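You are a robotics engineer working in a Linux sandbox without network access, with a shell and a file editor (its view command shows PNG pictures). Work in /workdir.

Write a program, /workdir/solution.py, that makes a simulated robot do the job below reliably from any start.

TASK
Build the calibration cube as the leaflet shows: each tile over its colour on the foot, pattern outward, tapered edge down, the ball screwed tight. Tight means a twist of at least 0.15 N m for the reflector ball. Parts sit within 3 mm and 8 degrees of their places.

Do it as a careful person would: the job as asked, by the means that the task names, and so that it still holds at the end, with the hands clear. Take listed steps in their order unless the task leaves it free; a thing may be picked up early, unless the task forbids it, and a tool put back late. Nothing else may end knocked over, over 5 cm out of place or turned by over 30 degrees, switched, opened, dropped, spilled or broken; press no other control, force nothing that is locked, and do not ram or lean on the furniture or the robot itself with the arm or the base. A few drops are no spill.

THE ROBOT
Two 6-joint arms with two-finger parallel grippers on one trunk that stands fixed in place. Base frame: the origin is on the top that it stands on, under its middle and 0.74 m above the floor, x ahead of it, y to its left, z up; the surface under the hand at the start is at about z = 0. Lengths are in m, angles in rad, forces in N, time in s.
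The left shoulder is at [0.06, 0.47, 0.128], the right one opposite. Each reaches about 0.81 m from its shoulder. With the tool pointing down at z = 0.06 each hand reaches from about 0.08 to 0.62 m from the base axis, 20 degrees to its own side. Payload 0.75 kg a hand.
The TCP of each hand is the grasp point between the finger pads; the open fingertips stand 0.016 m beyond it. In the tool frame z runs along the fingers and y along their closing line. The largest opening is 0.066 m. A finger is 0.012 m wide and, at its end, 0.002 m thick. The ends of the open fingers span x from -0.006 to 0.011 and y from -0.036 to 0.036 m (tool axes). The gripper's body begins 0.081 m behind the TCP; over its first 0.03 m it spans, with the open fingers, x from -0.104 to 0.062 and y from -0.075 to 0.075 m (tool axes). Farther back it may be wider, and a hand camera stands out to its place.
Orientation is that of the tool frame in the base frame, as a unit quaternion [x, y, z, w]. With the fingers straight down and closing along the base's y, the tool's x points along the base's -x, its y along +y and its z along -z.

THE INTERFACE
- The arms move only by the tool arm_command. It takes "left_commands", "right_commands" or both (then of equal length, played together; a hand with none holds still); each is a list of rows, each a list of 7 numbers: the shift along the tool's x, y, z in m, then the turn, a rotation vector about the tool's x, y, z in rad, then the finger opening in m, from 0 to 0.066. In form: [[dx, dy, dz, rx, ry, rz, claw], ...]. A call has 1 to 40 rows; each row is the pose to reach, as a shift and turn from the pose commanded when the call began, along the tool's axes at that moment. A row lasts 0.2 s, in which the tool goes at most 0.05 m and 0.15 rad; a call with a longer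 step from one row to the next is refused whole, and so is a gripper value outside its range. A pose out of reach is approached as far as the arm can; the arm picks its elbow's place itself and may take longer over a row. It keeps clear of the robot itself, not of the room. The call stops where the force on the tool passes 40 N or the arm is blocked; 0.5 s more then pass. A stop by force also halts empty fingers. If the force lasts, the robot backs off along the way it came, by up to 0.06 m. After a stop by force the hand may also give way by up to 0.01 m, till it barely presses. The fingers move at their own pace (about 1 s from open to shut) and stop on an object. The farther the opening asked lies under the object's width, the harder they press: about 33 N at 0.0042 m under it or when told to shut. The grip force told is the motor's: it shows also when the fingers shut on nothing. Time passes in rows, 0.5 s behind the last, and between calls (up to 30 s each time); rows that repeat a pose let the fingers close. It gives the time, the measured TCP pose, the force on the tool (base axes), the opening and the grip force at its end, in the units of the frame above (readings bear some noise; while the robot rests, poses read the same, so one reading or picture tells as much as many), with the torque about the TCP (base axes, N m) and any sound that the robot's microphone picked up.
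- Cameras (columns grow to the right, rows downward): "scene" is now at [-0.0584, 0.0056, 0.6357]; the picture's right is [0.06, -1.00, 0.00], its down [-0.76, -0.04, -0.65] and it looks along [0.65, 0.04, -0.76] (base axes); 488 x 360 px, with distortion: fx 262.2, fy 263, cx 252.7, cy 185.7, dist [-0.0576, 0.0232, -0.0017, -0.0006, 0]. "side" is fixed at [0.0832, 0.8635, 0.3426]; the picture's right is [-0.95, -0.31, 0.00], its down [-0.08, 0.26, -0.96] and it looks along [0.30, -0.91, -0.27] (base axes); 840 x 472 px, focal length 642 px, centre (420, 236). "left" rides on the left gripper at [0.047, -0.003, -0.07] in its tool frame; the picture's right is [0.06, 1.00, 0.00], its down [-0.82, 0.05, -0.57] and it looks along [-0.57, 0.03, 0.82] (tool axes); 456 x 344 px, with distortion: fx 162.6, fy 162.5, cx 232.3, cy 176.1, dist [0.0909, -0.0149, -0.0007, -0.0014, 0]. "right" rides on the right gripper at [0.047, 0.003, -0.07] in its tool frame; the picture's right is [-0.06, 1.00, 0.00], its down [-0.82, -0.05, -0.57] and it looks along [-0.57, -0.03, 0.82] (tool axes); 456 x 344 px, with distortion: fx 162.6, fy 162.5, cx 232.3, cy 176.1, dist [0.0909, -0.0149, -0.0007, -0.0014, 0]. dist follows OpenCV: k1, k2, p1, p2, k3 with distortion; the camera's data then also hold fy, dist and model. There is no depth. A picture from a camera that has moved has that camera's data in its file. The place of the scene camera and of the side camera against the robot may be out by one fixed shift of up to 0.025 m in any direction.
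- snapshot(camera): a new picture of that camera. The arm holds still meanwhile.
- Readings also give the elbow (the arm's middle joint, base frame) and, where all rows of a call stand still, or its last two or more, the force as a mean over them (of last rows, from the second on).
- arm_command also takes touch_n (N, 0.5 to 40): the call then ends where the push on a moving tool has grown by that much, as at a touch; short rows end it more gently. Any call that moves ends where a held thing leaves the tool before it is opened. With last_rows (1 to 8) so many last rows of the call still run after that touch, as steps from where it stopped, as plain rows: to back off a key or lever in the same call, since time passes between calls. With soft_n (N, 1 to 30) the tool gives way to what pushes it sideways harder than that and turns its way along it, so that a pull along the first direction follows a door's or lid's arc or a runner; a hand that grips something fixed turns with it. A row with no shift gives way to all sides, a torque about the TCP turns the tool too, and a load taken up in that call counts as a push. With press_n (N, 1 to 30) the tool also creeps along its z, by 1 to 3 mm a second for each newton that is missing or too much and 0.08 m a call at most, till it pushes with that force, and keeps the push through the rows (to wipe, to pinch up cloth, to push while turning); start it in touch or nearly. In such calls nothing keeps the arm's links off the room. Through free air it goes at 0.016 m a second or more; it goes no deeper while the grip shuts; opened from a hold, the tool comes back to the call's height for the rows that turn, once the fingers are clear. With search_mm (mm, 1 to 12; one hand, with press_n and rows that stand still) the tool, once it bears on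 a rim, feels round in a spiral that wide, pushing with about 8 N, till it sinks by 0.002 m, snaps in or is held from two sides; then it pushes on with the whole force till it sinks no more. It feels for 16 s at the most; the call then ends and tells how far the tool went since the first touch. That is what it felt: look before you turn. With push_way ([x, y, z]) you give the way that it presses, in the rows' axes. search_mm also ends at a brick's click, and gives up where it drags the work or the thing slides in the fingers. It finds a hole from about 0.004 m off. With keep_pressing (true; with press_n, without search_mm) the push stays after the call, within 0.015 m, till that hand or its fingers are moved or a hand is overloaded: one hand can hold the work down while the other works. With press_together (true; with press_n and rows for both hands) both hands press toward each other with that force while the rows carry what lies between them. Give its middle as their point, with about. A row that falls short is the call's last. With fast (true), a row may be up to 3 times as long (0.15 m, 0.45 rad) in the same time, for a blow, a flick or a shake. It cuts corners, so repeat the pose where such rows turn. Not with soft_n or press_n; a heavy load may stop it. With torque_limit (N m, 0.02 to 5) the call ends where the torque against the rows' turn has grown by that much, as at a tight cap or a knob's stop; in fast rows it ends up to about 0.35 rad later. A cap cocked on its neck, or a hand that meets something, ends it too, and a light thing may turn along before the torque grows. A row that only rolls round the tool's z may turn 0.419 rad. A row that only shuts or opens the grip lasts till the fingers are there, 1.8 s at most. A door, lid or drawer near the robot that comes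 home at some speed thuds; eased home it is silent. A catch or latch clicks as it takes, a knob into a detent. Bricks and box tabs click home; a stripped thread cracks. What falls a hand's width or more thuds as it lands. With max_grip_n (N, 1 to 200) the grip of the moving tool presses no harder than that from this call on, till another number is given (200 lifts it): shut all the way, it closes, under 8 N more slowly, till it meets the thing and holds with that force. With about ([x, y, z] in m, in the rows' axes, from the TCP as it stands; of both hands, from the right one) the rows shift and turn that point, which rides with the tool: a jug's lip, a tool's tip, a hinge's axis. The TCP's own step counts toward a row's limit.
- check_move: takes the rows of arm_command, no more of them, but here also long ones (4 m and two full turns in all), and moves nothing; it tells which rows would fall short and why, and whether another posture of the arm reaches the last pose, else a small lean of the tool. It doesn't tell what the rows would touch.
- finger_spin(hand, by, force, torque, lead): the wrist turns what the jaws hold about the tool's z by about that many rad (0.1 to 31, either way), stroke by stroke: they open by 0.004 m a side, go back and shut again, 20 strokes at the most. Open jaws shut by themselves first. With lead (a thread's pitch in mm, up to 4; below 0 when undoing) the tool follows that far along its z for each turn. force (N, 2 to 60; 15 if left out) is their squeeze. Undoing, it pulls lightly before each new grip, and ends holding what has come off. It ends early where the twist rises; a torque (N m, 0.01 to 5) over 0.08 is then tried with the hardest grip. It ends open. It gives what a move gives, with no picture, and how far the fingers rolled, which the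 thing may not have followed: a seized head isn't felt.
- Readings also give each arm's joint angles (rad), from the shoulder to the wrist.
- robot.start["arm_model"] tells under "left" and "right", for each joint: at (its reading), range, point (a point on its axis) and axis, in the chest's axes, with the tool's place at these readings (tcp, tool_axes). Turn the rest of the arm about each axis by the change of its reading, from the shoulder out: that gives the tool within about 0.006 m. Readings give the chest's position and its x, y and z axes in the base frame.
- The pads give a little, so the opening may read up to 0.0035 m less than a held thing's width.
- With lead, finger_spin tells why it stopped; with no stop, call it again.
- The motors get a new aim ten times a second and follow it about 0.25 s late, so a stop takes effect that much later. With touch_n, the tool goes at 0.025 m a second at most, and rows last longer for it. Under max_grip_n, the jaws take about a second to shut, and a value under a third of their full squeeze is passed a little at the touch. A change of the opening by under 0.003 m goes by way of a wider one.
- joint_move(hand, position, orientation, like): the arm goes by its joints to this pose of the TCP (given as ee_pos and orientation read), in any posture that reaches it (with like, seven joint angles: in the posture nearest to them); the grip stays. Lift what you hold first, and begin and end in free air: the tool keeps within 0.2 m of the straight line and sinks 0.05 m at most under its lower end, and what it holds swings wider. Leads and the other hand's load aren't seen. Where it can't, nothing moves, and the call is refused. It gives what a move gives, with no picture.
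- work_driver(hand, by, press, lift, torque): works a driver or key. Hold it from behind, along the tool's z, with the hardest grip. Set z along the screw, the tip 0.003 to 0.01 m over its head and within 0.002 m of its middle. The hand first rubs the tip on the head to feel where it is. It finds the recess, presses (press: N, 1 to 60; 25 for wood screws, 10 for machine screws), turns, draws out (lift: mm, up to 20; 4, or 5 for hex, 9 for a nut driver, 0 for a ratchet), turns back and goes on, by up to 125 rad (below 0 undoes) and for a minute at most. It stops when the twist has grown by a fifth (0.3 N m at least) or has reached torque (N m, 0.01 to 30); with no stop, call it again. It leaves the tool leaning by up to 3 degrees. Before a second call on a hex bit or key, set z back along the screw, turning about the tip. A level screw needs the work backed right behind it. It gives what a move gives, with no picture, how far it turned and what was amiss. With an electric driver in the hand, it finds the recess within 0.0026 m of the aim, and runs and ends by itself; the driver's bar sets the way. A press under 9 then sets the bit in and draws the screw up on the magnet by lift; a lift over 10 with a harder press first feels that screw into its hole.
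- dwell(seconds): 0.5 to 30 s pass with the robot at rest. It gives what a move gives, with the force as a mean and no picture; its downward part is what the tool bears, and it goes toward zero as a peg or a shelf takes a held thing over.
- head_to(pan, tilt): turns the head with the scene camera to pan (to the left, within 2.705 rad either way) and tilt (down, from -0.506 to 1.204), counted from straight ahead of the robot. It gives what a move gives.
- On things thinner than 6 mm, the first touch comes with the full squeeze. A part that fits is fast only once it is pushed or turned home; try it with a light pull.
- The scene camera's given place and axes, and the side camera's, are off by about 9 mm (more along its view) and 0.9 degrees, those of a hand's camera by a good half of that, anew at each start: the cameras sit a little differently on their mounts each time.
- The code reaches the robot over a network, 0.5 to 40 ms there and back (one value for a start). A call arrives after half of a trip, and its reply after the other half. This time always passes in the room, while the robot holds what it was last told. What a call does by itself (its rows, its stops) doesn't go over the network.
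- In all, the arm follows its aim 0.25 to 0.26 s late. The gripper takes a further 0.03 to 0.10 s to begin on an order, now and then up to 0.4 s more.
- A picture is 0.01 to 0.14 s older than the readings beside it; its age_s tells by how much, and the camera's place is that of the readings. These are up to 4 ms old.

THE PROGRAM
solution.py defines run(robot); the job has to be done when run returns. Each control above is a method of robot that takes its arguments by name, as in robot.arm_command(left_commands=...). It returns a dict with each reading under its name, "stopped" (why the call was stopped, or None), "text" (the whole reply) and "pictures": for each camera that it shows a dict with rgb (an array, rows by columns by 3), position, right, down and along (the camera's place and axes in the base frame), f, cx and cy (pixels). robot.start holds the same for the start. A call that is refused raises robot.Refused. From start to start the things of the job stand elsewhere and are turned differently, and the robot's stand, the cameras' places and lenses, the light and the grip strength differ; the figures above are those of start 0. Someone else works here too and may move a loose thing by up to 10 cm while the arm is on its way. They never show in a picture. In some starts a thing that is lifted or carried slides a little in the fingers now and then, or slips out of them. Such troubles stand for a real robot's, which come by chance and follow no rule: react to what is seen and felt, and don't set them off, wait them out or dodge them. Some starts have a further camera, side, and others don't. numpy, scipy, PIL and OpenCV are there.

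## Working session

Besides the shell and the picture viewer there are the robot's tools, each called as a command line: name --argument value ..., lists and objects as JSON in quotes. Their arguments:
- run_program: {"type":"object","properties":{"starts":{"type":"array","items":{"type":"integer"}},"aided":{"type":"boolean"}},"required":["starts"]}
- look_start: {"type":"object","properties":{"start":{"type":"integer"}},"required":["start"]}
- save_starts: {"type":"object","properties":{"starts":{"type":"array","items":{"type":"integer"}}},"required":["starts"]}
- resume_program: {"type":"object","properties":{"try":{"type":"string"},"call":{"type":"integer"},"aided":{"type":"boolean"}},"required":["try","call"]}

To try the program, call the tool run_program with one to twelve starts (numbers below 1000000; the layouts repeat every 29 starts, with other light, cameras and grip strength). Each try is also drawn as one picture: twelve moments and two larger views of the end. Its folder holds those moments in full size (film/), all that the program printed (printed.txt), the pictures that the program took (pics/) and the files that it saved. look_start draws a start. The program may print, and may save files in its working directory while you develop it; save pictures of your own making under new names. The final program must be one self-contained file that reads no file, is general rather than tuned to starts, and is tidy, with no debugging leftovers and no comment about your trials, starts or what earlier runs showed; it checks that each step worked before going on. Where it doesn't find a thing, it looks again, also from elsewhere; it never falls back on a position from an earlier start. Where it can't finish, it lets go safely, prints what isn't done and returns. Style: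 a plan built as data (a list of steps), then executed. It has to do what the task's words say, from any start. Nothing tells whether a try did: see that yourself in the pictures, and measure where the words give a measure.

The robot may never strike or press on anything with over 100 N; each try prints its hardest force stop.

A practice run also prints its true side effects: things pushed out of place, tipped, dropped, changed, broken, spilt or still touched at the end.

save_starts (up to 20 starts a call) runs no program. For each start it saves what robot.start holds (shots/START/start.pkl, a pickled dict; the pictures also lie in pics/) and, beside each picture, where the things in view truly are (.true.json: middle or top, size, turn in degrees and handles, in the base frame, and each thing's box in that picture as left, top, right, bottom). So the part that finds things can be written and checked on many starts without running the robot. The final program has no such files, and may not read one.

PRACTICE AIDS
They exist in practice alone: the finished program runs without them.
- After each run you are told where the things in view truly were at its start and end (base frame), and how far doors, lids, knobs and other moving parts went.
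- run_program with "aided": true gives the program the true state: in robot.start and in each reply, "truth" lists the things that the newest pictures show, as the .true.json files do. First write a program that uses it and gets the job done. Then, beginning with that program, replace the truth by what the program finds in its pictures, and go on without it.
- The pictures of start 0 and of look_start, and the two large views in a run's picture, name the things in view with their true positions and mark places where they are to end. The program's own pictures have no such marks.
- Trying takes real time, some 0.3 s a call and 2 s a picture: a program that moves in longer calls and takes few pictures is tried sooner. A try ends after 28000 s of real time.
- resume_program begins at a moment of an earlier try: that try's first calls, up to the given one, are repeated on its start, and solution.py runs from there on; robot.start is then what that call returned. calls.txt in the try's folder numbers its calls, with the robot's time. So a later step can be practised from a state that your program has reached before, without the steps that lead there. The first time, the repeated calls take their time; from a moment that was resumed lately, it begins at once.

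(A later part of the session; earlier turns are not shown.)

```bash
cd /workdir && cat src/70_job.py
```

```text
# ---------------------------------------------------------------- choosing moves

APPROACH = 0.07                         # the hand comes to a part from this far back along its fingers
PASSING = 30                            # the cost of passing a part from hand to hand
NOTHING = (np.inf, None, None)


def cheapest(options):
    """Of some (cost, ..., ...) the one that costs least."""
    return min(options, key=lambda option: option[0], default=NOTHING)


class Planner(World):
    """Chooses arms, grasps and ways. A cost of infinity stands for what cannot be done."""

    def __init__(self, robot):
        super().__init__(robot)
        self.tried = []                 # tool poses at which a grasp was tried

    def cost(self, arm, tool, away, opening, near=(), but=()):
        """What speaks against coming straight to a tool pose. The hand may come close to the scene `near` only."""
        first = arm.posture(away)
        last = None if first is None else arm.posture(tool, first)
        if last is None:
            return np.inf
        points = np.vstack([carry(nudged(tool, share * gap(tool, away)), hand_skin(opening)) for share in (0, 0.3, 1)])
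        others = self.around(*but) + ([] if any(model is FOOT for model, _ in near) else self.cube())
        room = clearances(points, others, 0.02)[:-1]
        if room.min() < 0.001 or clearances(points, near, 0.002).min() < -0.001:
            return np.inf
        return max(arm.strain(first), arm.strain(last)) + ((0.02 - room.min()) / 0.007) ** 2

    def lowest(self, part, grasp):
        """The height over its seat to which a part held like this is lowered."""
        tips = np.vstack([solid.corners for solid in finger_model(grasp.width)])
        return max(part.guard - carry(grasp.tool, tips)[:, 2].min(), -0.003)

    def best_seat(self, arm, part, grasp):
        """The cost of the best of the turns in which a part fits its seat, and that turn."""
        low, options = shift(z=max(self.lowest(part, grasp), 0)), []
        for spin in part.turns():
            tool = self.seat(part) @ spin @ grasp.tool
            options.append((self.cost(arm, low @ tool, shift(z=part.over) @ tool, grasp.opening, self.cube(), [part]), spin))
        return cheapest(options)

    def best_taking(self, giver, part, held):
        """The cost of the best grasp by which the other hand can take a part over and fit it, and that grasp."""
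        hand = [(finger_model(held.width) + finger_model(held.opening), held.tool), (PALM, held.tool)]
        best = np.inf, None
        for rise in (0, 0.004, 0.007) if part.is_tile else (0,):
            for grasp in part.grasps(rise):
                if grasp.cost + rise / 0.002 >= best[0]:
                    break
                if part.is_tile and (grasp.tool @ giver.mount)[0, 3] * np.sign(held.tool[0, 3]) > -0.03:
                    continue            # the second hand has to see the face that the first one cannot
                points = carry(grasp.tool, np.vstack([hand_skin(grasp.width), hand_skin(grasp.opening)]))
                if (clearances(points, hand)[:2] > (0.002, 0.028)).all():
                    cost = grasp.cost + rise / 0.002 + self.best_seat(self.other(giver), part, grasp)[0]
                    best = cheapest([best, (cost, grasp)])
        return best

    def best_meeting(self, giver, part, grasp):
        """The pose in which a held part is best offered to the other hand, or None."""
        taker = self.other(giver)
        left, right = (giver.grasp, grasp) if giver.side == "left" else (grasp, giver.grasp)
        across, up = right.tool[:3, 2] - left.tool[:3, 2], 0.02 * grasp.tool[:3, 0] - right.tool[:3, 2] - left.tool[:3, 2]
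        axes = Rotation.align_vectors([across, up], np.eye(3)[1:], [1e3, 1])[0].as_matrix()
        level, best = inv(pose(carry(part.pinch.tool, (0, 0, 0)), axes)), (np.inf, None)
        for z, roll, yaw, x, y in product((0.2, 0.27), (0, 30, 60, 90), (0, 20, -20), (0.22, 0.3, 0.38), (0.16, -0.16, 0.08, -0.08, 0)):
            T = shift(x, y, z) @ turn(z=yaw * DEG) @ turn(y=-roll * DEG) @ level
            cost = 30 * (z - 0.2) + roll / 30 + 30 * max(0.16 - norm(self.foot[:2, 3] - (x, y)), 0)
            for arm, each in ((giver, giver.grasp), (taker, grasp)):
                if cost < best[0]:
                    cost += self.cost(arm, T @ each.tool, T @ each.tool @ shift(z=-APPROACH), each.opening, but=[part])
            best = cheapest([best, (cost, T)])
        return best[1]

    def best_pick(self, part, grasps, setting):
        """The cost, arm and grasp of the best way to pick a part up, given the cost setting(arm, part, grasp) of what follows."""
        T = shift(z=max(-carry(part.pose, part.skin)[:, 2].min(), 0)) @ part.pose      # it cannot lie in the table
        best, near = NOTHING, [(part.with_holder(T), T)]
        for grasp, arm in product(grasps, self.arms):
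            tool = T @ grasp.tool
            cost = grasp.cost + 4 * sum(is_near(tool, other, 15, 6) for other in self.tried)
            if cost < best[0] and tilt_of(tool @ DOWN) < 75 * DEG:
                cost += self.cost(arm, tool, tool @ shift(z=-APPROACH), grasp.opening, near, self.row(part))
                if cost < best[0]:
                    best = cheapest([best, (cost + setting(arm, part, grasp)[0], arm, grasp)])
        return best

    def choose(self, part):
        """The arm and the grasp for a loose part: one to fit it with if that can be had, else one to pass it on."""
        fallen_tile = part.is_tile and not part.standing         # from behind, its two ends look alike
        cost, arm, grasp = self.best_pick(part, [] if fallen_tile else part.grasps(), self.best_seat)
        if cost > PASSING:
            passing, *way = self.best_pick(part, part.lifts(), self.best_taking)
            cost, arm, grasp = cheapest([(cost, arm, grasp), (passing + PASSING, *way)])
        if cost == np.inf:
            part.pose = None
            raise Trouble(f"no hand can take the {part.name} from where it lies")
        return arm, grasp

    def best_view(self, over, yaws, slant, heights, used, arms):
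        """The cost, arm and tool pose of the best view down on a place: toward its x axis and unlike the views used."""
        options = []
        for arm, yaw, lean, height in product(arms, yaws, (0, 15, 30), heights):
            tool = upright(over) @ turn(z=(yaw + 180) * DEG) @ turn(y=-lean * DEG) @ shift(z=height + lean * MM) @ DOWN
            joints = arm.posture(tool)
            if joints is not None:
                sameness = sum(np.exp(-norm(gap(tool, other)[3:]) / 0.5) for other in used)
                options.append((self.cost(arm, tool, tool, WIDE) + abs(lean - slant) / 15 + 6 * sameness + 30 * height
                                + norm(joints - arm.aim) / 5 + 2 * arm.is_parked, arm, tool))
        return cheapest(options)

    def best_rest(self, arm):
        """A tool pose that lays the held part on a free place of the table, or None."""
        part, scene, options = arm.held, self.cube() + self.around(arm.held), []
        for rest, spin, yaw, x, y in product(part.rests, part.turns()[:4], range(0, 360, 45), (0.15, 0.25, 0.35), (0.08, 0.18, 0.28)):
            T = shift(x, y * np.sign(arm.shoulder[1]), 0.003) @ turn(z=yaw * DEG) @ rest @ spin
            tool = T @ arm.grasp.tool
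            if tilt_of(tool @ DOWN) < 65 * DEG:
                crowding = 0.08 - clearances(carry(T, part.skin), scene, 0.08)[:-1].min()
                options.append((self.cost(arm, tool, shift(z=0.06) @ tool, arm.grasp.opening, but=[part])
                                + (crowding / 0.01) ** 2 + 10 * abs(tilt_of(rest) - QUARTER * part.is_tile), tool))
        cost, tool = cheapest(options)[:2]
        return tool if cost < np.inf else None

    def best_way(self, arm, goal):
        """The shortest of a few ways to a posture that keeps clear of everything."""
        scene = [*self.cube(), *self.around(arm.held), *self.other(arm).bulk(), (LOW, STILL)]

        def room(joints):
            return clearances(arm.shape(joints), scene)

        def clear(way):
            return all((room(joints) > needed).all() for start, end in zip(way, way[1:])
                       for joints in np.linspace(start, end, int(np.abs(end - start).max() / 0.06) + 2)[1:])

        needed = np.minimum(room(arm.aim), room(goal)) - 0.005
        outs = arm.ways_out(arm.aim)[int(room(arm.joints).min() < 0.02):]
        ways = [[arm.aim, *out, *back[::-1], goal] for out, back in product(outs, arm.ways_out(goal))]
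        ways.sort(key=lambda way: np.linalg.norm(np.diff(way, axis=0)[:, :5], axis=1).sum())
        way = next(filter(clear, ways), None)
        if way is None:
            raise NoWay(f"the {arm.side} arm has no free way")
        return way[1:]


# ---------------------------------------------------------------- the job

NUDGES = np.array([(0, 0), (0.6, 0), (-0.3, 0.5), (-0.3, -0.5)]) * MM
NUT_GRASP = shift(z=0.0065) @ DOWN @ shift(-0.001, 0, -0.014)      # the nut almost on the wrist's axis
NUT_OPENING = 0.036
STROKE = 3.0
TIGHT = 0.21                            # N m: the task's 0.15 and a margin for the wrist's friction
AMPLE = 0.27                            # N m: with a further margin for the noise of a single reading
SCREWED_DOWN = 0.135                    # the ball's nut is lower than this when it bears on the lid


class Job(Planner):
    """The steps of the plan, and the moves that they are made of."""

    # ------------------------------------------------------------ getting about

    def park(self, arm):
        if not arm.is_parked:
            arm.follow(self.best_way(arm, arm.parked))

    def travel(self, arm, tool):
        """Takes a hand to a pose; the other one, if it is empty, gets out of the way first."""
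        if not self.other(arm).held:
            self.park(self.other(arm))
        goal = arm.posture(tool)
        if goal is None:
            raise NoWay(f"the {arm.side} arm cannot reach {tool[:3, 3].round(3)}")
        arm.follow(self.best_way(arm, goal))

    def view(self, over, yaws, slant, used, heights=(0.22,), arms=None):
        """Brings a hand's camera over a place; gives that arm, or None."""
        cost, arm, tool = self.best_view(over, yaws, slant, heights, used, arms or self.arms)
        if cost < np.inf:
            used.append(tool)
            arm.opening = WIDE
            with suppress(NoWay):
                self.travel(arm, tool)
                return arm
        return None

    def view_foot(self, facing, yaws, slant, used, arms=None):
        arm = self.view(shift(*self.foot[:3, 3]) @ turn(z=yaw_of(facing)), yaws, slant, used, arms=arms)
        if arm is None:
            raise Trouble("no hand can be brought over the foot")
        return arm

    def stand_clear(self):
        for arm in self.arms:
            self.park(arm)

    # ------------------------------------------------------------ finding things

    def get_ready(self):
        for arm in self.arms:
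            arm.follow([*arm.ways_out(arm.aim)[-1], arm.parked])
        for pan in (0, 0.4, -0.4):
            picture = self.overview(pan)
            self.foot = self.find_foot(picture)
            if self.foot is not None:
                break
        else:
            raise Trouble("the foot is not found")
        self.find_fixtures(picture)
        for arm in sorted(self.arms, key=lambda arm: norm(arm.shoulder - self.foot[:3, 3])):
            if not arm.calibrated:
                self.calibrate(arm)
                self.park(arm)
        picture = self.overview(pan)
        seen_at = self.find_foot(picture)
        if seen_at is not None:
            self.align_scene_camera(picture, seen_at)
        self.find_fixtures(picture)
        self.survey(picture, self.parts.values())
        for part in self.parts.values():
            part.slot = part.pose if part.standing else None

    def calibrate(self, arm):
        """Looks at the foot from three sides to learn how far the arm's readings are out."""
        first = not self.other(arm).calibrated
        arm.doubt[6:8, 6:8] += np.eye(2) * 0.03 ** 2 * first
        used, pictures = [], []
        for _ in range(3):
            self.view_foot(self.foot, range(0, 360, 30), 0, used, [arm])
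            pictures.append(arm.look())
            arm.find_mount(pictures)
            self.sight(arm, picture=pictures[-1])
        if first:
            self.foot = shift(*-arm.bias[6:8]) @ self.foot
            arm.bias[6:8] = 0
        arm.calibrated = True

    def leads(self, part):
        """Poses in which a part seems to lie: as the scene camera sees the table, and then as the hands do from all round."""
        for pan in (0, 0.6, -0.6):
            self.stand_clear()
            picture = self.overview(pan)
            foot = self.find_foot(picture)
            if foot is not None and not is_near(self.foot, foot, 10, 5):
                self.foot = foot
            if not pan:
                self.survey(picture, [other for other in self.parts.values() if other is not part and other.pose is not None])
            yield from self.candidates(part, picture, self.scene_camera(picture), part.rests)[:4]
        for arm, swing in product(self.arms, (0.5, 1.0, 1.5)):
            self.travel(arm, arm.tool_at(arm.parked + np.r_[np.sign(arm.shoulder[1]) * (swing + 0.18), 0, 0, 0, 0, -arm.parked[5]]))
            yield from self.candidates(part, arm.look(), arm.camera, part.rests, (carry(arm.camera, (0, 0, 0.4))[:2], 0.25))[:2]

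    def seek(self, part):
        """Follows up each lead to a part with a close look, until it is found."""
        examined = []
        for T in self.leads(part):
            place, used = carry(T, part.middle), []
            if any(norm(place - other) < 0.025 for other in examined):
                continue
            examined.append(place)
            outward = place - self.foot[:3, 3]
            facing, yaws = np.arctan2(outward[1], outward[0]), range(-60, 61, 30) if norm(outward) < 0.12 else range(0, 360, 30)
            if part.stands(T):
                facing, yaws = yaw_of(T), (0, 30, 150, 180, 210, 330)       # not edge on
            for _ in range(2 if len(examined) == 1 else 1):
                arm = self.view(shift(*place) @ turn(z=facing), yaws, 15, used, (0.1, 0.15, 0.21))
                if arm and self.identify(arm, part, place):
                    return
        part.near_seat = True
        raise Trouble(f"the {part.name} is not found")

    # ------------------------------------------------------------ picking up and putting down

    def approach(self, arm, part, grasp):
        """Brings a hand before a part and looks at it; tells whether it lies as the grasp was planned for."""
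        planned, arm.opening = part.pose, grasp.opening
        self.travel(arm, planned @ grasp.tool @ shift(z=-APPROACH))
        if not self.spot(arm, part):
            self.tried.append(planned @ grasp.tool)
            part.pose = None
            return False
        part.pose = min((part.pose @ spin for spin in part.turns()), key=lambda T: norm(gap(planned, T)[3:]))
        moved = gap(planned, part.pose)
        return norm(moved[:3]) < (0.03 if self.carrier(part) else 0.015) and norm(moved[3:]) < 15 * DEG

    def settle(self, arm, tool):
        for _ in range(4):
            arm.glide(tool, back=-tool[:3, 2])
            miss = norm(gap(tool, arm.tool)[:3] / (1, 1, 1.5))
            if miss < 1.5 * MM:
                return
        if miss > 3 * MM:
            raise Trouble(f"the {arm.side} hand does not get to its place")

    def take(self, arm, part, grasp):
        """Closes in on a part, measuring it on the way, and shuts the fingers on it."""
        self.tried.append(part.pose @ grasp.tool)
        arm.grasp = grasp
        for back, doubt in ((0.04, spread(2, 0.7)), (0.012, spread(1.5, 0.5))):
            tool = part.pose @ grasp.tool
            arm.glide(tool @ shift(z=-back), back=-tool[:3, 2])
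            if not self.locate(arm, part, arm.look(), [part.pose], doubt, least=0.45):
                part.pose = None
                raise Trouble(f"the {part.name} is no longer before the fingers")
        tool = part.pose @ grasp.tool
        self.settle(arm, tool)
        if grasp.passing:
            arm.glide(tool @ shift(z=0.002), free=False)
        off = as_step(inv(tool) @ arm.tool)
        arm.grip(0, max_grip_n=200)
        part.pose = None
        if abs(arm.width - grasp.width) > 0.003:
            arm.grip(grasp.opening)
            raise Trouble(f"the fingers did not shut on the {part.name} as they should")
        arm.held, arm.grasp = part, replace(grasp, tool=grasp.tool @ step(off * [1, 0, 1, 0, 1, 0]))

    def fetch(self, part):
        """Goes to a part, wherever it is by then, and picks it up; gives the arm that holds it."""
        for _ in range(6):
            if part.pose is None:
                self.seek(part)
            arm, grasp = self.choose(part)
            if self.approach(arm, part, grasp):
                self.take(arm, part, grasp)
                arm.glide(shift(z=0.025) @ arm.tool, free=False)
                arm.go(shift(z=0.035) @ arm.tool, pace=0.012)
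                return arm
        raise Trouble(f"the {part.name} is not where it seems to be")

    def hand_over(self, giver):
        """Passes a part to the other hand, which takes it as it is to be fitted; gives that arm."""
        part, taker = giver.held, self.other(giver)
        for _ in range(3):
            grasp = self.best_taking(giver, part, giver.grasp)[1]
            meeting = grasp and self.best_meeting(giver, part, grasp)
            if meeting is None:
                break
            self.travel(giver, meeting @ giver.grasp.tool)
            if not self.check_hold(giver):
                break
            part.pose = giver.tool @ giver.hold
            if self.approach(taker, part, grasp):
                self.take(taker, part, grasp)
                self.let_go(giver)
                return taker
            part.pose = None
        self.set_down(giver)
        raise Trouble(f"the {part.name} cannot be passed to the other hand")

    def let_go(self, arm):
        arm.held = None
        arm.grip(arm.grasp.opening)
        arm.glide(arm.tool @ shift(z=-0.03), free=False)
        arm.follow(arm.ways_out(arm.aim)[1], pace=0.012)

    def set_down(self, arm):
        tool = self.best_rest(arm)
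        if tool is None:
            raise Trouble(f"there is no free place for the {arm.held.name}")
        self.travel(arm, shift(z=0.06) @ tool)
        arm.held.near_seat = False
        arm.go(tool, pace=0.005)
        self.let_go(arm)

    # ------------------------------------------------------------ fitting

    def bring(self, arm, spin, height, nudge=(0, 0), free=True):
        """Brings the held part to a height over its seat; gives where it is then seen, from that seat."""
        part = arm.held
        arm.glide(shift(*nudge, height) @ self.seat(part) @ spin @ arm.grasp.tool, free)
        self.sight(arm, touching=not free)
        miss = gap(self.seat(part) @ spin, arm.tool @ arm.hold)
        if norm(miss[:2]) > (0.015 if free else 0.006):
            raise Trouble(f"the {part.name} is not over its seat")
        return miss

    def thread(self, arm, spin):
        """Lines the held part up just over its rim and lowers it as far as the fingers may go.

        Where it comes to rest on the way, it is slid toward its seat's middle under a light push.
        """
        part = arm.held
        for offset in NUDGES:
            for _ in range(3):
                miss = self.bring(arm, spin, part.rim + 0.005, offset)
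                if norm(miss[:2] - offset) < 0.8 * MM:
                    break
            height, nudge, stalls = min(miss[2], part.rim + 0.003), offset, 0
            while stalls < 5:
                miss = self.bring(arm, spin, max(height - 0.007, self.lowest(part, arm.grasp)), nudge, free=False)
                if miss[2] < self.lowest(part, arm.grasp) + 0.0045 and (miss[2] < part.rim - 0.002 or norm(miss[:2]) < 1.3 * MM):
                    return
                if miss[2] > height - 0.0015 or abs(miss[2] - part.rim) < 0.0012:
                    nudge, stalls = nudge + offset - miss[:2], stalls + 1
                elif miss[2] < height - 0.004:
                    stalls = 0
                height = min(miss[2], height)
        raise Trouble(f"the {part.name} does not go in")

    def insert(self, arm, part):
        for _ in range(3):
            cost, spin = self.best_seat(arm, part, arm.grasp)
            if cost == np.inf:
                raise Trouble(f"the {part.name} cannot be brought to its seat as it is held")
            planned = self.foot
            self.travel(arm, shift(z=part.over) @ self.seat(part) @ spin @ arm.grasp.tool)
            part.near_seat = True
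            self.sight(arm)
            if norm(gap(planned, self.foot)[:3]) < 0.01:
                break
        for height in np.arange(part.over - 0.01, part.rim + 0.012, -0.04):
            self.bring(arm, spin, height)
        self.thread(arm, spin)

    def is_seated(self, part):
        """Looks whether a part sits as it should; a tile is looked at from the outside."""
        used = []
        for _ in range(2):
            arm = self.view_foot(self.seat(part), range(-60, 61, 30) if part.is_tile else range(0, 360, 30), 30, used)
            picture = arm.look()
            off = self.sight(arm, part, picture)
            if part.is_tile:
                part.built = self.standing_out(arm, part, picture) == 0
            else:
                part.built = off is not None and norm(off[:3]) < 2.5 * MM and norm((off + as_step(self.play))[3:]) < 5 * DEG
            if part.built:
                return True
        part.near_seat = False
        if not part.is_tile:                # it may be caught on the rod
            guesses = [self.seat(part) @ shift(z=height) @ tip @ turn(z=yaw)
                       for tip, height, yaw in product(TIPS, (part.rim, 0.004), np.arange(0, part.period - DEG, 22.5 * DEG))]
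            self.confirm(arm, part, picture, guesses, spread((3, 3, 6), (2 * part.sway, 2 * part.sway, 8)))
        return False

    def mount(self, name):
        """Fits a part, beginning from whatever state it is in."""
        part = self.parts[name]
        arm = self.carrier(part)
        if arm is None and part.near_seat and self.is_seated(part):
            return
        arm = arm or self.fetch(part)
        if arm.grasp.failures > 1 or not self.check_hold(arm):
            self.set_down(arm)
            raise Trouble(f"the {name} has to be taken anew")
        if arm.grasp.passing or self.best_seat(arm, part, arm.grasp)[0] == np.inf:
            arm = self.hand_over(arm)
        self.insert(arm, part)
        self.let_go(arm)
        if not self.is_seated(part):
            raise Trouble(f"the {name} is not seen in its seat")

    # ------------------------------------------------------------ screwing

    def screwing_pose(self, arm, ball):
        """The tool round the ball's nut, with the wrist wound back for a stroke."""
        for yaw in (0, np.pi):
            joints = arm.posture(self.seat(ball) @ turn(z=yaw) @ NUT_GRASP)
            if joints is not None:
                return self.seat(ball) @ turn(z=yaw + arm.sense * joints[5] + STROKE / 2) @ NUT_GRASP
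        raise Trouble(f"the {arm.side} hand does not reach the ball from above")

    def follow_ball(self, arm, ball):
        off = self.sight(arm, ball)
        if off is None or norm(off[:2]) > 2.5 * MM:
            raise Trouble("the ball is not seen on the rod")
        ball.seat = ball.seat @ shift(z=off[2])

    def tighten(self):
        ball, options = self.parts["ball"], []
        for arm in self.arms:
            with suppress(Trouble):
                sweep = [self.screwing_pose(arm, ball) @ turn(z=angle) for angle in np.linspace(0, STROKE, 5)]
                options.append((max(self.cost(arm, T, shift(z=0.035) @ T, NUT_OPENING, self.cube()) for T in sweep), arm, sweep[0]))
        cost, arm, tool = cheapest(options)
        if cost == np.inf:
            raise Trouble("no hand reaches the ball from above")
        arm.opening, arm.grasp = NUT_OPENING, replace(ball.pinch, tool=NUT_GRASP, opening=NUT_OPENING)
        self.travel(arm, arm.drawn_back(tool, 0.015, 0.055))
        self.follow_ball(arm, ball)
        arm.glide(shift(z=0.035) @ self.screwing_pose(arm, ball))
        for _ in range(25):
            self.follow_ball(arm, ball)
            self.settle(arm, self.screwing_pose(arm, ball))
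            arm.grip(0, max_grip_n=200)
            if abs(arm.width - arm.grasp.width) > 0.003:
                raise Trouble("the fingers did not shut on the ball's nut")
            arm.go(shift(z=-0.005) @ arm.tool_at(arm.aim))
            start = arm.aim[5]
            stopped = arm.roll(STROKE, torque_limit=0.2)
            if stopped and ball.seat[2, 3] > SCREWED_DOWN:
                arm.roll(-1)                # it binds too early: ease it back
            elif stopped and self.wind_up(arm):
                self.let_go(arm)
                self.follow_ball(arm, ball)
                return
            arm.grip(NUT_OPENING)
            arm.roll(arm.sense * (start - arm.aim[5]))
        raise Trouble("the ball does not get tight")

    def wind_up(self, arm):
        """Bears down, so that the foot stays put, and turns on bit by bit till the twist is enough."""
        arm.go(shift(z=-0.01) @ arm.tool)
        twists = []
        for _ in range(30):
            arm.roll(0.04, rest=3)
            twists.append(arm.reply[arm.side + "_torque"][2])
            if twists[-1] > AMPLE:
                return True
        return np.mean(sorted(twists)[-4:]) > TIGHT

    # ------------------------------------------------------------ after trouble

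    def recover(self):
        """Lets things come to rest, and brings the hands out of whatever they were at."""
        reply = self.robot.dwell(seconds=1)
        for arm in sorted(self.arms, key=lambda arm: arm.held is not None):
            arm.note(reply)
            if arm.held:
                arm.held.pose = None
                arm.grasp.failures += 1
            if arm.has_lost:
                arm.held.near_seat = norm(gap(self.seat(arm.held), arm.tool @ arm.hold)[:2]) < 0.08
                arm.held = None
            if not arm.is_parked:
                with suppress(Trouble):
                    if not arm.held and arm.opening == 0:
                        arm.grip(arm.grasp.opening)
                    arm.go(shift(z=0.05) @ arm.tool if arm.held else arm.tool @ shift(z=-0.05), pace=0.005)

    def give_up(self):
        for arm in self.arms:
            with suppress(Trouble):
                if arm.held:
                    self.set_down(arm)
            with suppress(Trouble):
                if self.foot is not None:
                    self.park(arm)
```

```bash
cd /workdir && cat src/40_arm.py src/50_parts.py src/80_plan.py
```

```text
# ---------------------------------------------------------------- the arms

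UP = np.array([0.0, 0.0, 1.0])
DOWN = turn(y=np.pi)                    # fingers straight down, camera on the robot's side
WIDE = 0.066
PAD = shift(0.004, 0, 0.014)            # where the fingertips pinch, in the tool frame
MOUNT = {"left": step(np.r_[np.array([48, -2.7, -70]) * MM, np.array([-28.08, -26.46, 83.6]) * DEG]),
         "right": step(np.r_[np.array([48, 2.7, -70]) * MM, np.array([-26.88, -28.55, 90.18]) * DEG])}
DEAD_BAND = np.array([3.5, 14, -8, 3, 3, 3]) * 1e-3       # of each joint, from its friction (rad)
SHAKE = (2, 1.3, 2.2, 2, 2, 2), (0.32, 0.8, 1.2, 0.8, 0.8, 0.8)    # a glide's first and last shake, in dead bands
JOINTS = [0, 1, 3, 4, 5, 6]
FOLDED = np.array([-0.18, -0.28, 1.83, 0, 1.6, -0.18])      # the left arm's posture out of the way
WRIST = (0, 0, -0.2)
FULL_STRETCH = 0.606                    # from shoulder to wrist; there the elbow locks straight


class Trouble(Exception):
    """A step did not work."""


class NoWay(Trouble):
    """There is no way for a move; nothing was touched."""


class Arm:
    """One arm with its gripper and camera. It learns from its pictures how far its readings are out."""

    def __init__(self, robot, side):
        self.robot, self.side = robot, side
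        model = robot.start["arm_model"][side]
        chest = pose(robot.start["chest position"], np.array(robot.start["chest axes"]).T)
        self.zero, self.limits = np.array(model["at"])[JOINTS], np.array(model["range"])[JOINTS]
        self.points = carry(chest, model["point"])[JOINTS]
        self.axes = np.array(model["axis"])[JOINTS] @ chest[:3, :3].T
        self.axes /= np.linalg.norm(self.axes, axis=1)[:, None]
        self.home = chest @ pose(model["tcp"], Rotation.from_matrix(np.array(model["tool_axes"]).T).as_matrix())
        self.shoulder = self.points[1]
        self.sense = np.sign(self.axes[5] @ self.home[:3, 2])       # of the last joint, about the tool's z
        self.mount = MOUNT[side]
        self.bias = np.zeros(9)         # an offset of each joint, then a shift of the whole arm
        self.doubt = np.diag(np.r_[np.array([0.7, 0.7, 0.7, 2.5, 2.5, 3]) * DEG, np.array([8, 8, 4]) * MM] ** 2)
        self.opening, self.calibrated = WIDE, False
        self.held, self.grasp = None, None
        self.parked = FOLDED * [np.sign(self.shoulder[1]), 1, 1, 1, 1, np.sign(self.shoulder[1])]
        self.note(robot.start)
        self.aim, self.slack = self.joints, 6.0

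    def forward(self, joints):
        """The tool's pose as the motors read it, and its Jacobian."""
        T, points, axes = np.eye(4), [], []
        for point, axis, angle in zip(self.points, self.axes, joints - self.zero):
            points.append(T[:3, :3] @ point + T[:3, 3])
            axes.append(T[:3, :3] @ axis)
            spin = cv2.Rodrigues(axis * angle)[0]
            T = T @ pose(point - spin @ point, spin)
        T = T @ self.home
        return T, np.vstack([np.cross(axes, T[:3, 3] - points).T, np.transpose(axes)])

    def tool_at(self, joints):
        return shift(*self.bias[6:]) @ self.forward(joints + self.bias[:6])[0]

    @property
    def tool(self):
        return self.tool_at(self.joints)

    @property
    def camera(self):
        return self.tool @ self.mount

    @property
    def is_parked(self):
        return norm(self.aim - self.parked) < 0.01

    @property
    def hold(self):
        """The pose of the held part in the tool frame."""
        return inv(self.grasp.tool)

    @hold.setter
    def hold(self, T):
        self.grasp = replace(self.grasp, tool=inv(T))

    def slid(self, v):
        """The hold after a step of the part between the pads. A globe's size tells too little of its distance, so the
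        ball is only followed along its own axis."""
        return self.hold @ shift(z=v[2]) if self.held.model is BALL else PAD @ step(v) @ inv(PAD) @ self.hold

    @property
    def has_lost(self):
        return self.held is not None and self.width < self.grasp.width - 0.008

    def learn(self, tool):
        """Takes in a sighting of the tool's true pose (a Kalman filter)."""
        self.doubt = self.doubt + np.diag(np.r_[np.full(6, 0.03 * DEG), np.full(3, 0.4 * MM)] ** 2)
        slopes = np.c_[self.forward(self.joints + self.bias[:6])[1], np.eye(6)[:, :3]]
        gain = self.doubt @ slopes.T @ np.linalg.inv(slopes @ self.doubt @ slopes.T + np.diag(spread(0.25, 0.12) ** 2))
        self.bias = self.bias + gain @ gap(self.tool, tool)
        self.doubt = self.doubt - gain @ slopes @ self.doubt

    def solve(self, read, joints):
        """Joint angles near the given ones at which the motors read this pose, or None."""
        for _ in range(25):
            T, jacobian = self.forward(joints)
            miss = gap(T, read)
            if norm(miss) < 1e-6:
                return joints
            change = np.linalg.solve(jacobian.T @ jacobian + 1e-6 * np.eye(6), jacobian.T @ miss)
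            joints = joints + change / max(1, 2 * np.abs(change).max())
        return None

    def posture(self, tool, near=None):
        """Elbow-up joint angles that truly give this tool pose, or None."""
        tool = shift(*-self.bias[6:]) @ tool
        wrist = carry(tool, WRIST) - self.shoulder
        if not 0.15 < norm(wrist) < FULL_STRETCH - 0.003:
            return None
        if near is None:
            was = carry(self.home, WRIST) - self.shoulder
            swing = wrap(np.arctan2(wrist[1], wrist[0]) - np.arctan2(was[1], was[0])) * np.sign(self.axes[0, 2])
            seed = np.array([self.zero[0] + swing, 0.2, 1.4, 0, 1.5, 0])
            seed[5] = as_step(inv(self.forward(seed)[0]) @ tool)[3:] @ self.home[:3, :3].T @ self.axes[5]
        joints = self.solve(tool, seed if near is None else near + self.bias[:6])
        if joints is None:
            return None
        joints = joints - self.bias[:6]
        if near is None:
            joints[3:] = wrap(joints[3:] * [1, -1, 1] + [np.pi, 0, np.pi] if wrap(joints[4]) < 0 else joints[3:])
        inside = (joints > self.limits[:, 0] + 0.02) & (joints < self.limits[:, 1] - 0.02)
        return joints if inside.all() and abs(joints[3]) < 2.7 and joints[4] > 0.15 else None

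    def line(self, joints, target):
        """Postures along a straight line of the tool, or None."""
        start = self.tool_at(joints)
        way = gap(start, target)
        count = int(max(norm(way[:3]) / 0.02, norm(way[3:]) / 0.2)) + 1
        path = []
        for part in np.outer(np.arange(1, count + 1) / count, way):
            joints = self.posture(nudged(start, part), joints)
            if joints is None:
                return None
            path.append(joints)
        return path

    def strain(self, joints):
        """How near a posture is to the arm's limits: 0 if it is far from them, infinite if it leaves no room to move."""
        stretch = norm(carry(self.forward(joints)[0], WRIST) - self.shoulder)
        if stretch > FULL_STRETCH - 0.007:
            return np.inf
        over = [(stretch - 0.55) / 0.022, (stretch - 0.59) / 0.0015, (0.22 - stretch) / 0.03, (abs(joints[5]) - 2.3) / 0.25,
                (abs(joints[3]) - 1.2) / 0.3, (0.6 - joints[4]) / 0.2, (joints[4] - 1.9) / 0.12]
        return float((np.maximum(over, 0) ** 2).sum())

    def drawn_back(self, tool, inward, upward):
        """A tool pose moved toward the shoulder and up."""
        way = (self.shoulder - tool[:3, 3])[:2]
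        return shift(*way / norm(way) * inward, upward) @ tool

    def ways_out(self, joints):
        """Ever safer ways to leave a posture: at once, upward, and upward and then folded."""
        tool = self.tool_at(joints)
        lines = (self.line(joints, self.drawn_back(tool, pull, max(0.23 - tool[2, 3], 0.02))) for pull in (0, 0.03, 0.06, 0.1))
        up = next((line for line in lines if line and self.strain(line[-1]) < np.inf), [])[::-3][::-1]
        return [[], up, [*up, np.r_[joints[0], FOLDED[1:5], joints[5]]]]

    def shape(self, joints):
        """Points on the hand and on what it holds."""
        points = hand_skin(self.grasp.width if self.held else self.opening)
        if self.held:
            points = np.vstack([points, carry(self.hold, self.held.skin)])
        return carry(self.tool_at(joints), points)

    def bulk(self):
        """The hand and what it holds, as a scene."""
        hand = PALM + finger_model(self.grasp.width if self.held else self.opening), self.tool
        return [hand, (self.held.model, self.tool @ self.hold)] if self.held else [hand]

    def note(self, reply):
        side = self.side
        read = pose(reply[side + "_ee_pos"], Rotation.from_quat(reply[side + "_orientation"]).as_matrix())
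        joints = np.array(reply[side + "_joint angles"])[JOINTS]
        solved = self.solve(read, joints)
        self.joints = joints if solved is None else solved
        self.width, self.reply = reply[side + "_width"], reply

    def command(self, rows, aim, **options):
        """One call of the arm that is to end at this aim; tells why it stopped, if it did."""
        rows = [[*map(float, row), self.opening] for row in rows]
        self.note(self.robot.arm_command(**{self.side + "_commands": rows}, **options))
        stopped = self.reply["stopped"] or ("short of its aim" if "out of reach" in self.reply["text"] else None)
        if stopped:
            self.aim, self.slack = self.joints, 6.0
        else:
            self.aim, self.slack = aim, min(self.slack + 0.05 + (np.abs(aim - self.aim)[:5].max() / 0.15) ** 2, 6.0)
        if self.has_lost:
            raise Trouble(f"the {self.held.name} slipped out of the fingers")
        return stopped

    def send(self, path, **options):
        """Runs the aim through these postures, one a row."""
        for first in range(0, len(path), 40):
            part, origin = path[first:first + 40], inv(self.forward(self.aim)[0])
            stopped = self.command([as_step(origin @ self.forward(joints)[0]) for joints in part], part[-1], **options)
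            if stopped:
                raise (Trouble if self.reply["stopped"] else NoWay)(f"the {self.side} arm was {stopped}")

    def roll(self, angle, pace=0.4, rest=0, **options):
        """Turns the tool about its own axis by less than half a turn, and then keeps still for some rows."""
        count = int(abs(angle) / pace) + 1
        rows = [(0, 0, 0, 0, 0, angle * min(k / count, 1)) for k in range(1, count + rest + 1)]
        return self.command(rows, self.aim + np.eye(6)[5] * angle * self.sense, **options)

    def follow(self, postures, pace=0.03, **options):
        """Moves through the postures, by at most `pace` a row."""
        path = []
        for start, end in zip([self.aim, *postures], postures):
            speed = self.forward((start + end) / 2)[1] @ (end - start)
            count = int(max(norm(speed[:3]) / pace, norm(speed[3:]) / 0.11, np.abs(end - start).max() / 0.11)) + 1
            path += list(np.linspace(start, end, count + 1)[1:])
        self.send(path, **options)

    def way_to(self, target, start=None):
        path = self.line(self.aim if start is None else start, target)
        if path is None:
            raise Trouble(f"the {self.side} arm cannot reach {target[:3, 3].round(3)}")
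        return path

    def go(self, target, **options):
        """Moves the tool along a straight line."""
        self.follow(self.way_to(target), **options)

    def glide(self, target, free=True, back=UP):
        """Moves a short way precisely: a fading shake of the aim keeps the joints from sticking.

        In free air it always comes from the side `back`, so that friction acts the same way each time. What is
        then left between the aim and the joints is sag, and the aim is corrected for it.
        """
        start, rise = self.aim, []
        if free and gap(target, self.tool_at(self.aim))[:3] @ back < 0.006:
            rise = self.way_to(shift(*0.014 * back) @ target)
            start, rise = self.way_to(shift(*0.01 * back) @ target, rise[-1])[-1], rise + 2 * rise[-1:]
        postures = np.array([start, *self.way_to(target, start)])
        count = max(12, 5 * len(postures) - 5)
        shares = np.r_[np.arange(1, count + 1) / count, np.ones(4)] * (len(postures) - 1)
        path = np.transpose([np.interp(shares, range(len(postures)), joint) for joint in postures.T])
        path += np.linspace(*SHAKE, len(path)) * DEAD_BAND * (-1) ** np.arange(len(path))[::-1, None]
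        self.send([*rise, *path, postures[-1]])
        if free:
            self.slack = self.slack / (self.slack + 1)
            self.aim = self.aim + self.slack * (self.joints - self.aim)

    def grip(self, opening, **options):
        self.opening = float(np.clip(opening, 0, WIDE))
        self.send([self.aim], **options)

    def look(self):
        picture = Picture(self.robot.snapshot(camera=self.side)["pictures"][self.side])
        picture.cover(*self.fingers())
        if self.held:
            picture.cover(self.held.model, inv(self.mount) @ self.hold)
        return picture

    def fingers(self):
        """The fingers as the hand's camera sees them."""
        return finger_model(round(self.width, 4)), inv(self.mount)

    def find_mount(self, pictures):
        """Finds where the camera sits on the hand from how it sees the open fingers."""
        fingers, mount = self.fingers()[0], MOUNT[self.side]
        result = fit(lambda x: [(picture, [(fingers, inv(mount @ step(x)))], 1) for picture in pictures],
                     spread((4, 4, 6), 0.5), (40, 25, 14, 7, 3))
        if sum(result.agreeing) > 0.6 * sum(result.expected):
            self.mount = mount @ step(result.x)


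# ---------------------------------------------------------------- the parts and how each is handled

LEANS = np.array([0, -10, -20, 10, -30, -40, 20, 30, -50, 40, -60, 50, 60, 70, 80, 90]) * DEG     # below 0: toward the camera
LEAN_COSTS = [0, 0.25, 1, 1.5, 2.25, 4, 5, 9, 10, 12, 14, 15, 18, 21, 24, 28]


@dataclass(eq=False)
class Grasp:
    tool: np.ndarray            # in the part's axes
    width: float                # between the fingers when they are shut on it
    opening: float              # of the fingers round it
    cost: float = 0.0
    passing: bool = False       # it only serves to pass the part to the other hand
    failures: int = 0


@dataclass(eq=False)
class Part:
    name: str
    model: list
    seat: np.ndarray            # its place in the foot's axes
    period: float               # it is the same after this turn about its upright axis
    pinch: Grasp                # the grasp to fit it with; its pose is that of the fingertips' lowest corner
    sides: int                  # from how many sides that grasp can be taken
    over: float                 # the height over its seat to which it is carried
    rim: float                  # the height over its seat at which it first has to enter something
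    rests: list                 # how it can lie on the table, upright first
    spares: tuple = ()          # where it can be pinched when it has fallen over
    guard: float = 0.0          # the height over its seat that the fingertips must keep
    sway: float = 3.0           # by how many degrees it may be found to have swung in the fingers
    in_frame: bool = False      # the frame, not the foot, sets its place
    pose: np.ndarray = None     # where it lies
    slot: np.ndarray = None     # a tile's place in the holder
    near_seat: bool = False     # it was last known to be over its seat
    built: bool = False

    def __post_init__(self):
        self.skin = skin(self.model)
        self.middle = (self.skin.min(0) + self.skin.max(0)) / 2
        self.is_tile = self.name.endswith("tile")

    def turns(self):
        """The turns that leave it as it is."""
        return [turn(z=yaw) for yaw in np.arange(0, 2 * np.pi - DEG, self.period)]

    def grasps(self, rise=0.0):
        """The grasps to fit it with, the cheapest first."""
        for (lean, cost), side in product(zip(LEANS, LEAN_COSTS), np.pi + np.arange(self.sides) * 2 * np.pi / self.sides):
            pinch = shift(z=rise + (2 * np.cos(lean) + 5 * abs(np.sin(lean))) * MM) @ self.pinch.tool
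            yield replace(self.pinch, tool=turn(z=side) @ pinch @ turn(y=lean) @ DOWN @ inv(PAD), cost=cost)

    def lifts(self):
        """Grasps from about above, to take it from where it has fallen."""
        found = []
        for spare, spin, lean, roll in product(self.spares, self.turns(), np.arange(0, 360, 15) * DEG, (STILL, REVERSED)):
            pads = spin @ spare.tool @ turn(y=lean) @ DOWN @ roll
            slant = tilt_of(self.pose @ pads @ DOWN)
            if slant < 50 * DEG:
                tool = pads @ shift(z=-5 * MM * np.tan(slant)) @ inv(PAD)
                found.append(replace(spare, tool=tool, cost=spare.cost + (slant / (12 * DEG)) ** 2, passing=True))
        return sorted(found, key=lambda grasp: grasp.cost)

    def stands(self, T):
        """Whether a tile with this pose is in the holder."""
        return bool(self.is_tile and T is not None and tilt_of(T) < 0.35 and T[2, 3] < 0.015)

    @property
    def standing(self):
        return self.stands(self.pose)

    def with_holder(self, T):
        return self.model + HOLDER if self.stands(T) else self.model


def make_parts():
    frame = Part("frame", FRAME, shift(z=0.06), QUARTER, Grasp(shift(-0.024, 0, 0.024), 0.0583, WIDE), sides=4,
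                 over=0.1, rim=0.009, rests=[STILL, shift(z=0.0293) @ turn(y=QUARTER), shift(z=0.056) @ turn(y=np.pi)],
                 spares=(Grasp(shift(0.023, 0, 0.008), 0.0583, WIDE),))
    edges = (Grasp(shift(z=0.025), 0.0423, 0.052), Grasp(shift(z=0.013), 0.0423, 0.052, cost=6),
             *(Grasp(shift(0, y, 0.025) @ turn(x=QUARTER), 0.0493, 0.059, cost=4 + abs(y) / 0.004) for y in (0, -0.008, 0.008)))
    tiles = [Part(f"{colour} tile", TILES[colour], turn(z=k * QUARTER) @ shift(0.025, 0, 0.066), 2 * np.pi,
                  Grasp(shift(z=0.028), 0.0423, 0.053), sides=2, over=0.078, rim=0.05,
                  rests=[shift(z=0.006), *(shift(z=0.002) @ turn(y=angle) for angle in (QUARTER, -QUARTER))],
                  spares=edges, guard=0.056, in_frame=True)
             for k, colour in enumerate(COLOURS)]
    lid = Part("lid", LID, shift(z=0.112), QUARTER, Grasp(shift(z=0.01), 0.0211, 0.036), sides=12,
               over=0.052, rim=0.0265, rests=[STILL, shift(z=0.019) @ turn(y=np.pi)],
               spares=(Grasp(shift(z=0.0075), 0.0583, WIDE),), in_frame=True)
    ball = Part("ball", BALL, shift(z=0.138), 30 * DEG, Grasp(shift(z=0.004), 0.0208, 0.04), sides=12,
                over=0.028, rim=0.002, rests=[STILL, shift(z=0.0107) @ turn(y=85 * DEG)], sway=0.5)
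    return {part.name: part for part in (frame, *tiles, lid, ball)}


# ---------------------------------------------------------------- the plan

PLAN = [
    ("find the parts", Job.get_ready),
    ("put the frame on the foot", Job.mount, "frame"),
    ("slide the green tile in", Job.mount, "green tile"),
    ("slide the red tile in", Job.mount, "red tile"),
    ("slide the yellow tile in", Job.mount, "yellow tile"),
    ("slide the blue tile in", Job.mount, "blue tile"),
    ("put the lid on", Job.mount, "lid"),
    ("set the ball on the rod", Job.mount, "ball"),
    ("screw the ball tight", Job.tighten),
    ("take the hands away", Job.stand_clear),
]
ATTEMPTS = 6


def run(robot):
    job = Job(robot)
    for done, (title, action, *arguments) in enumerate(PLAN):
        for _ in range(ATTEMPTS):
            try:
                action(job, *arguments)
                break
            except (Trouble, robot.Refused) as trouble:
                print(f"Could not {title}: {trouble}.")
                job.recover()
        else:
            job.give_up()
            print("Not done:", "; ".join(entry[0] for entry in PLAN[done:]))
            return
    print("The cube is built.")
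```

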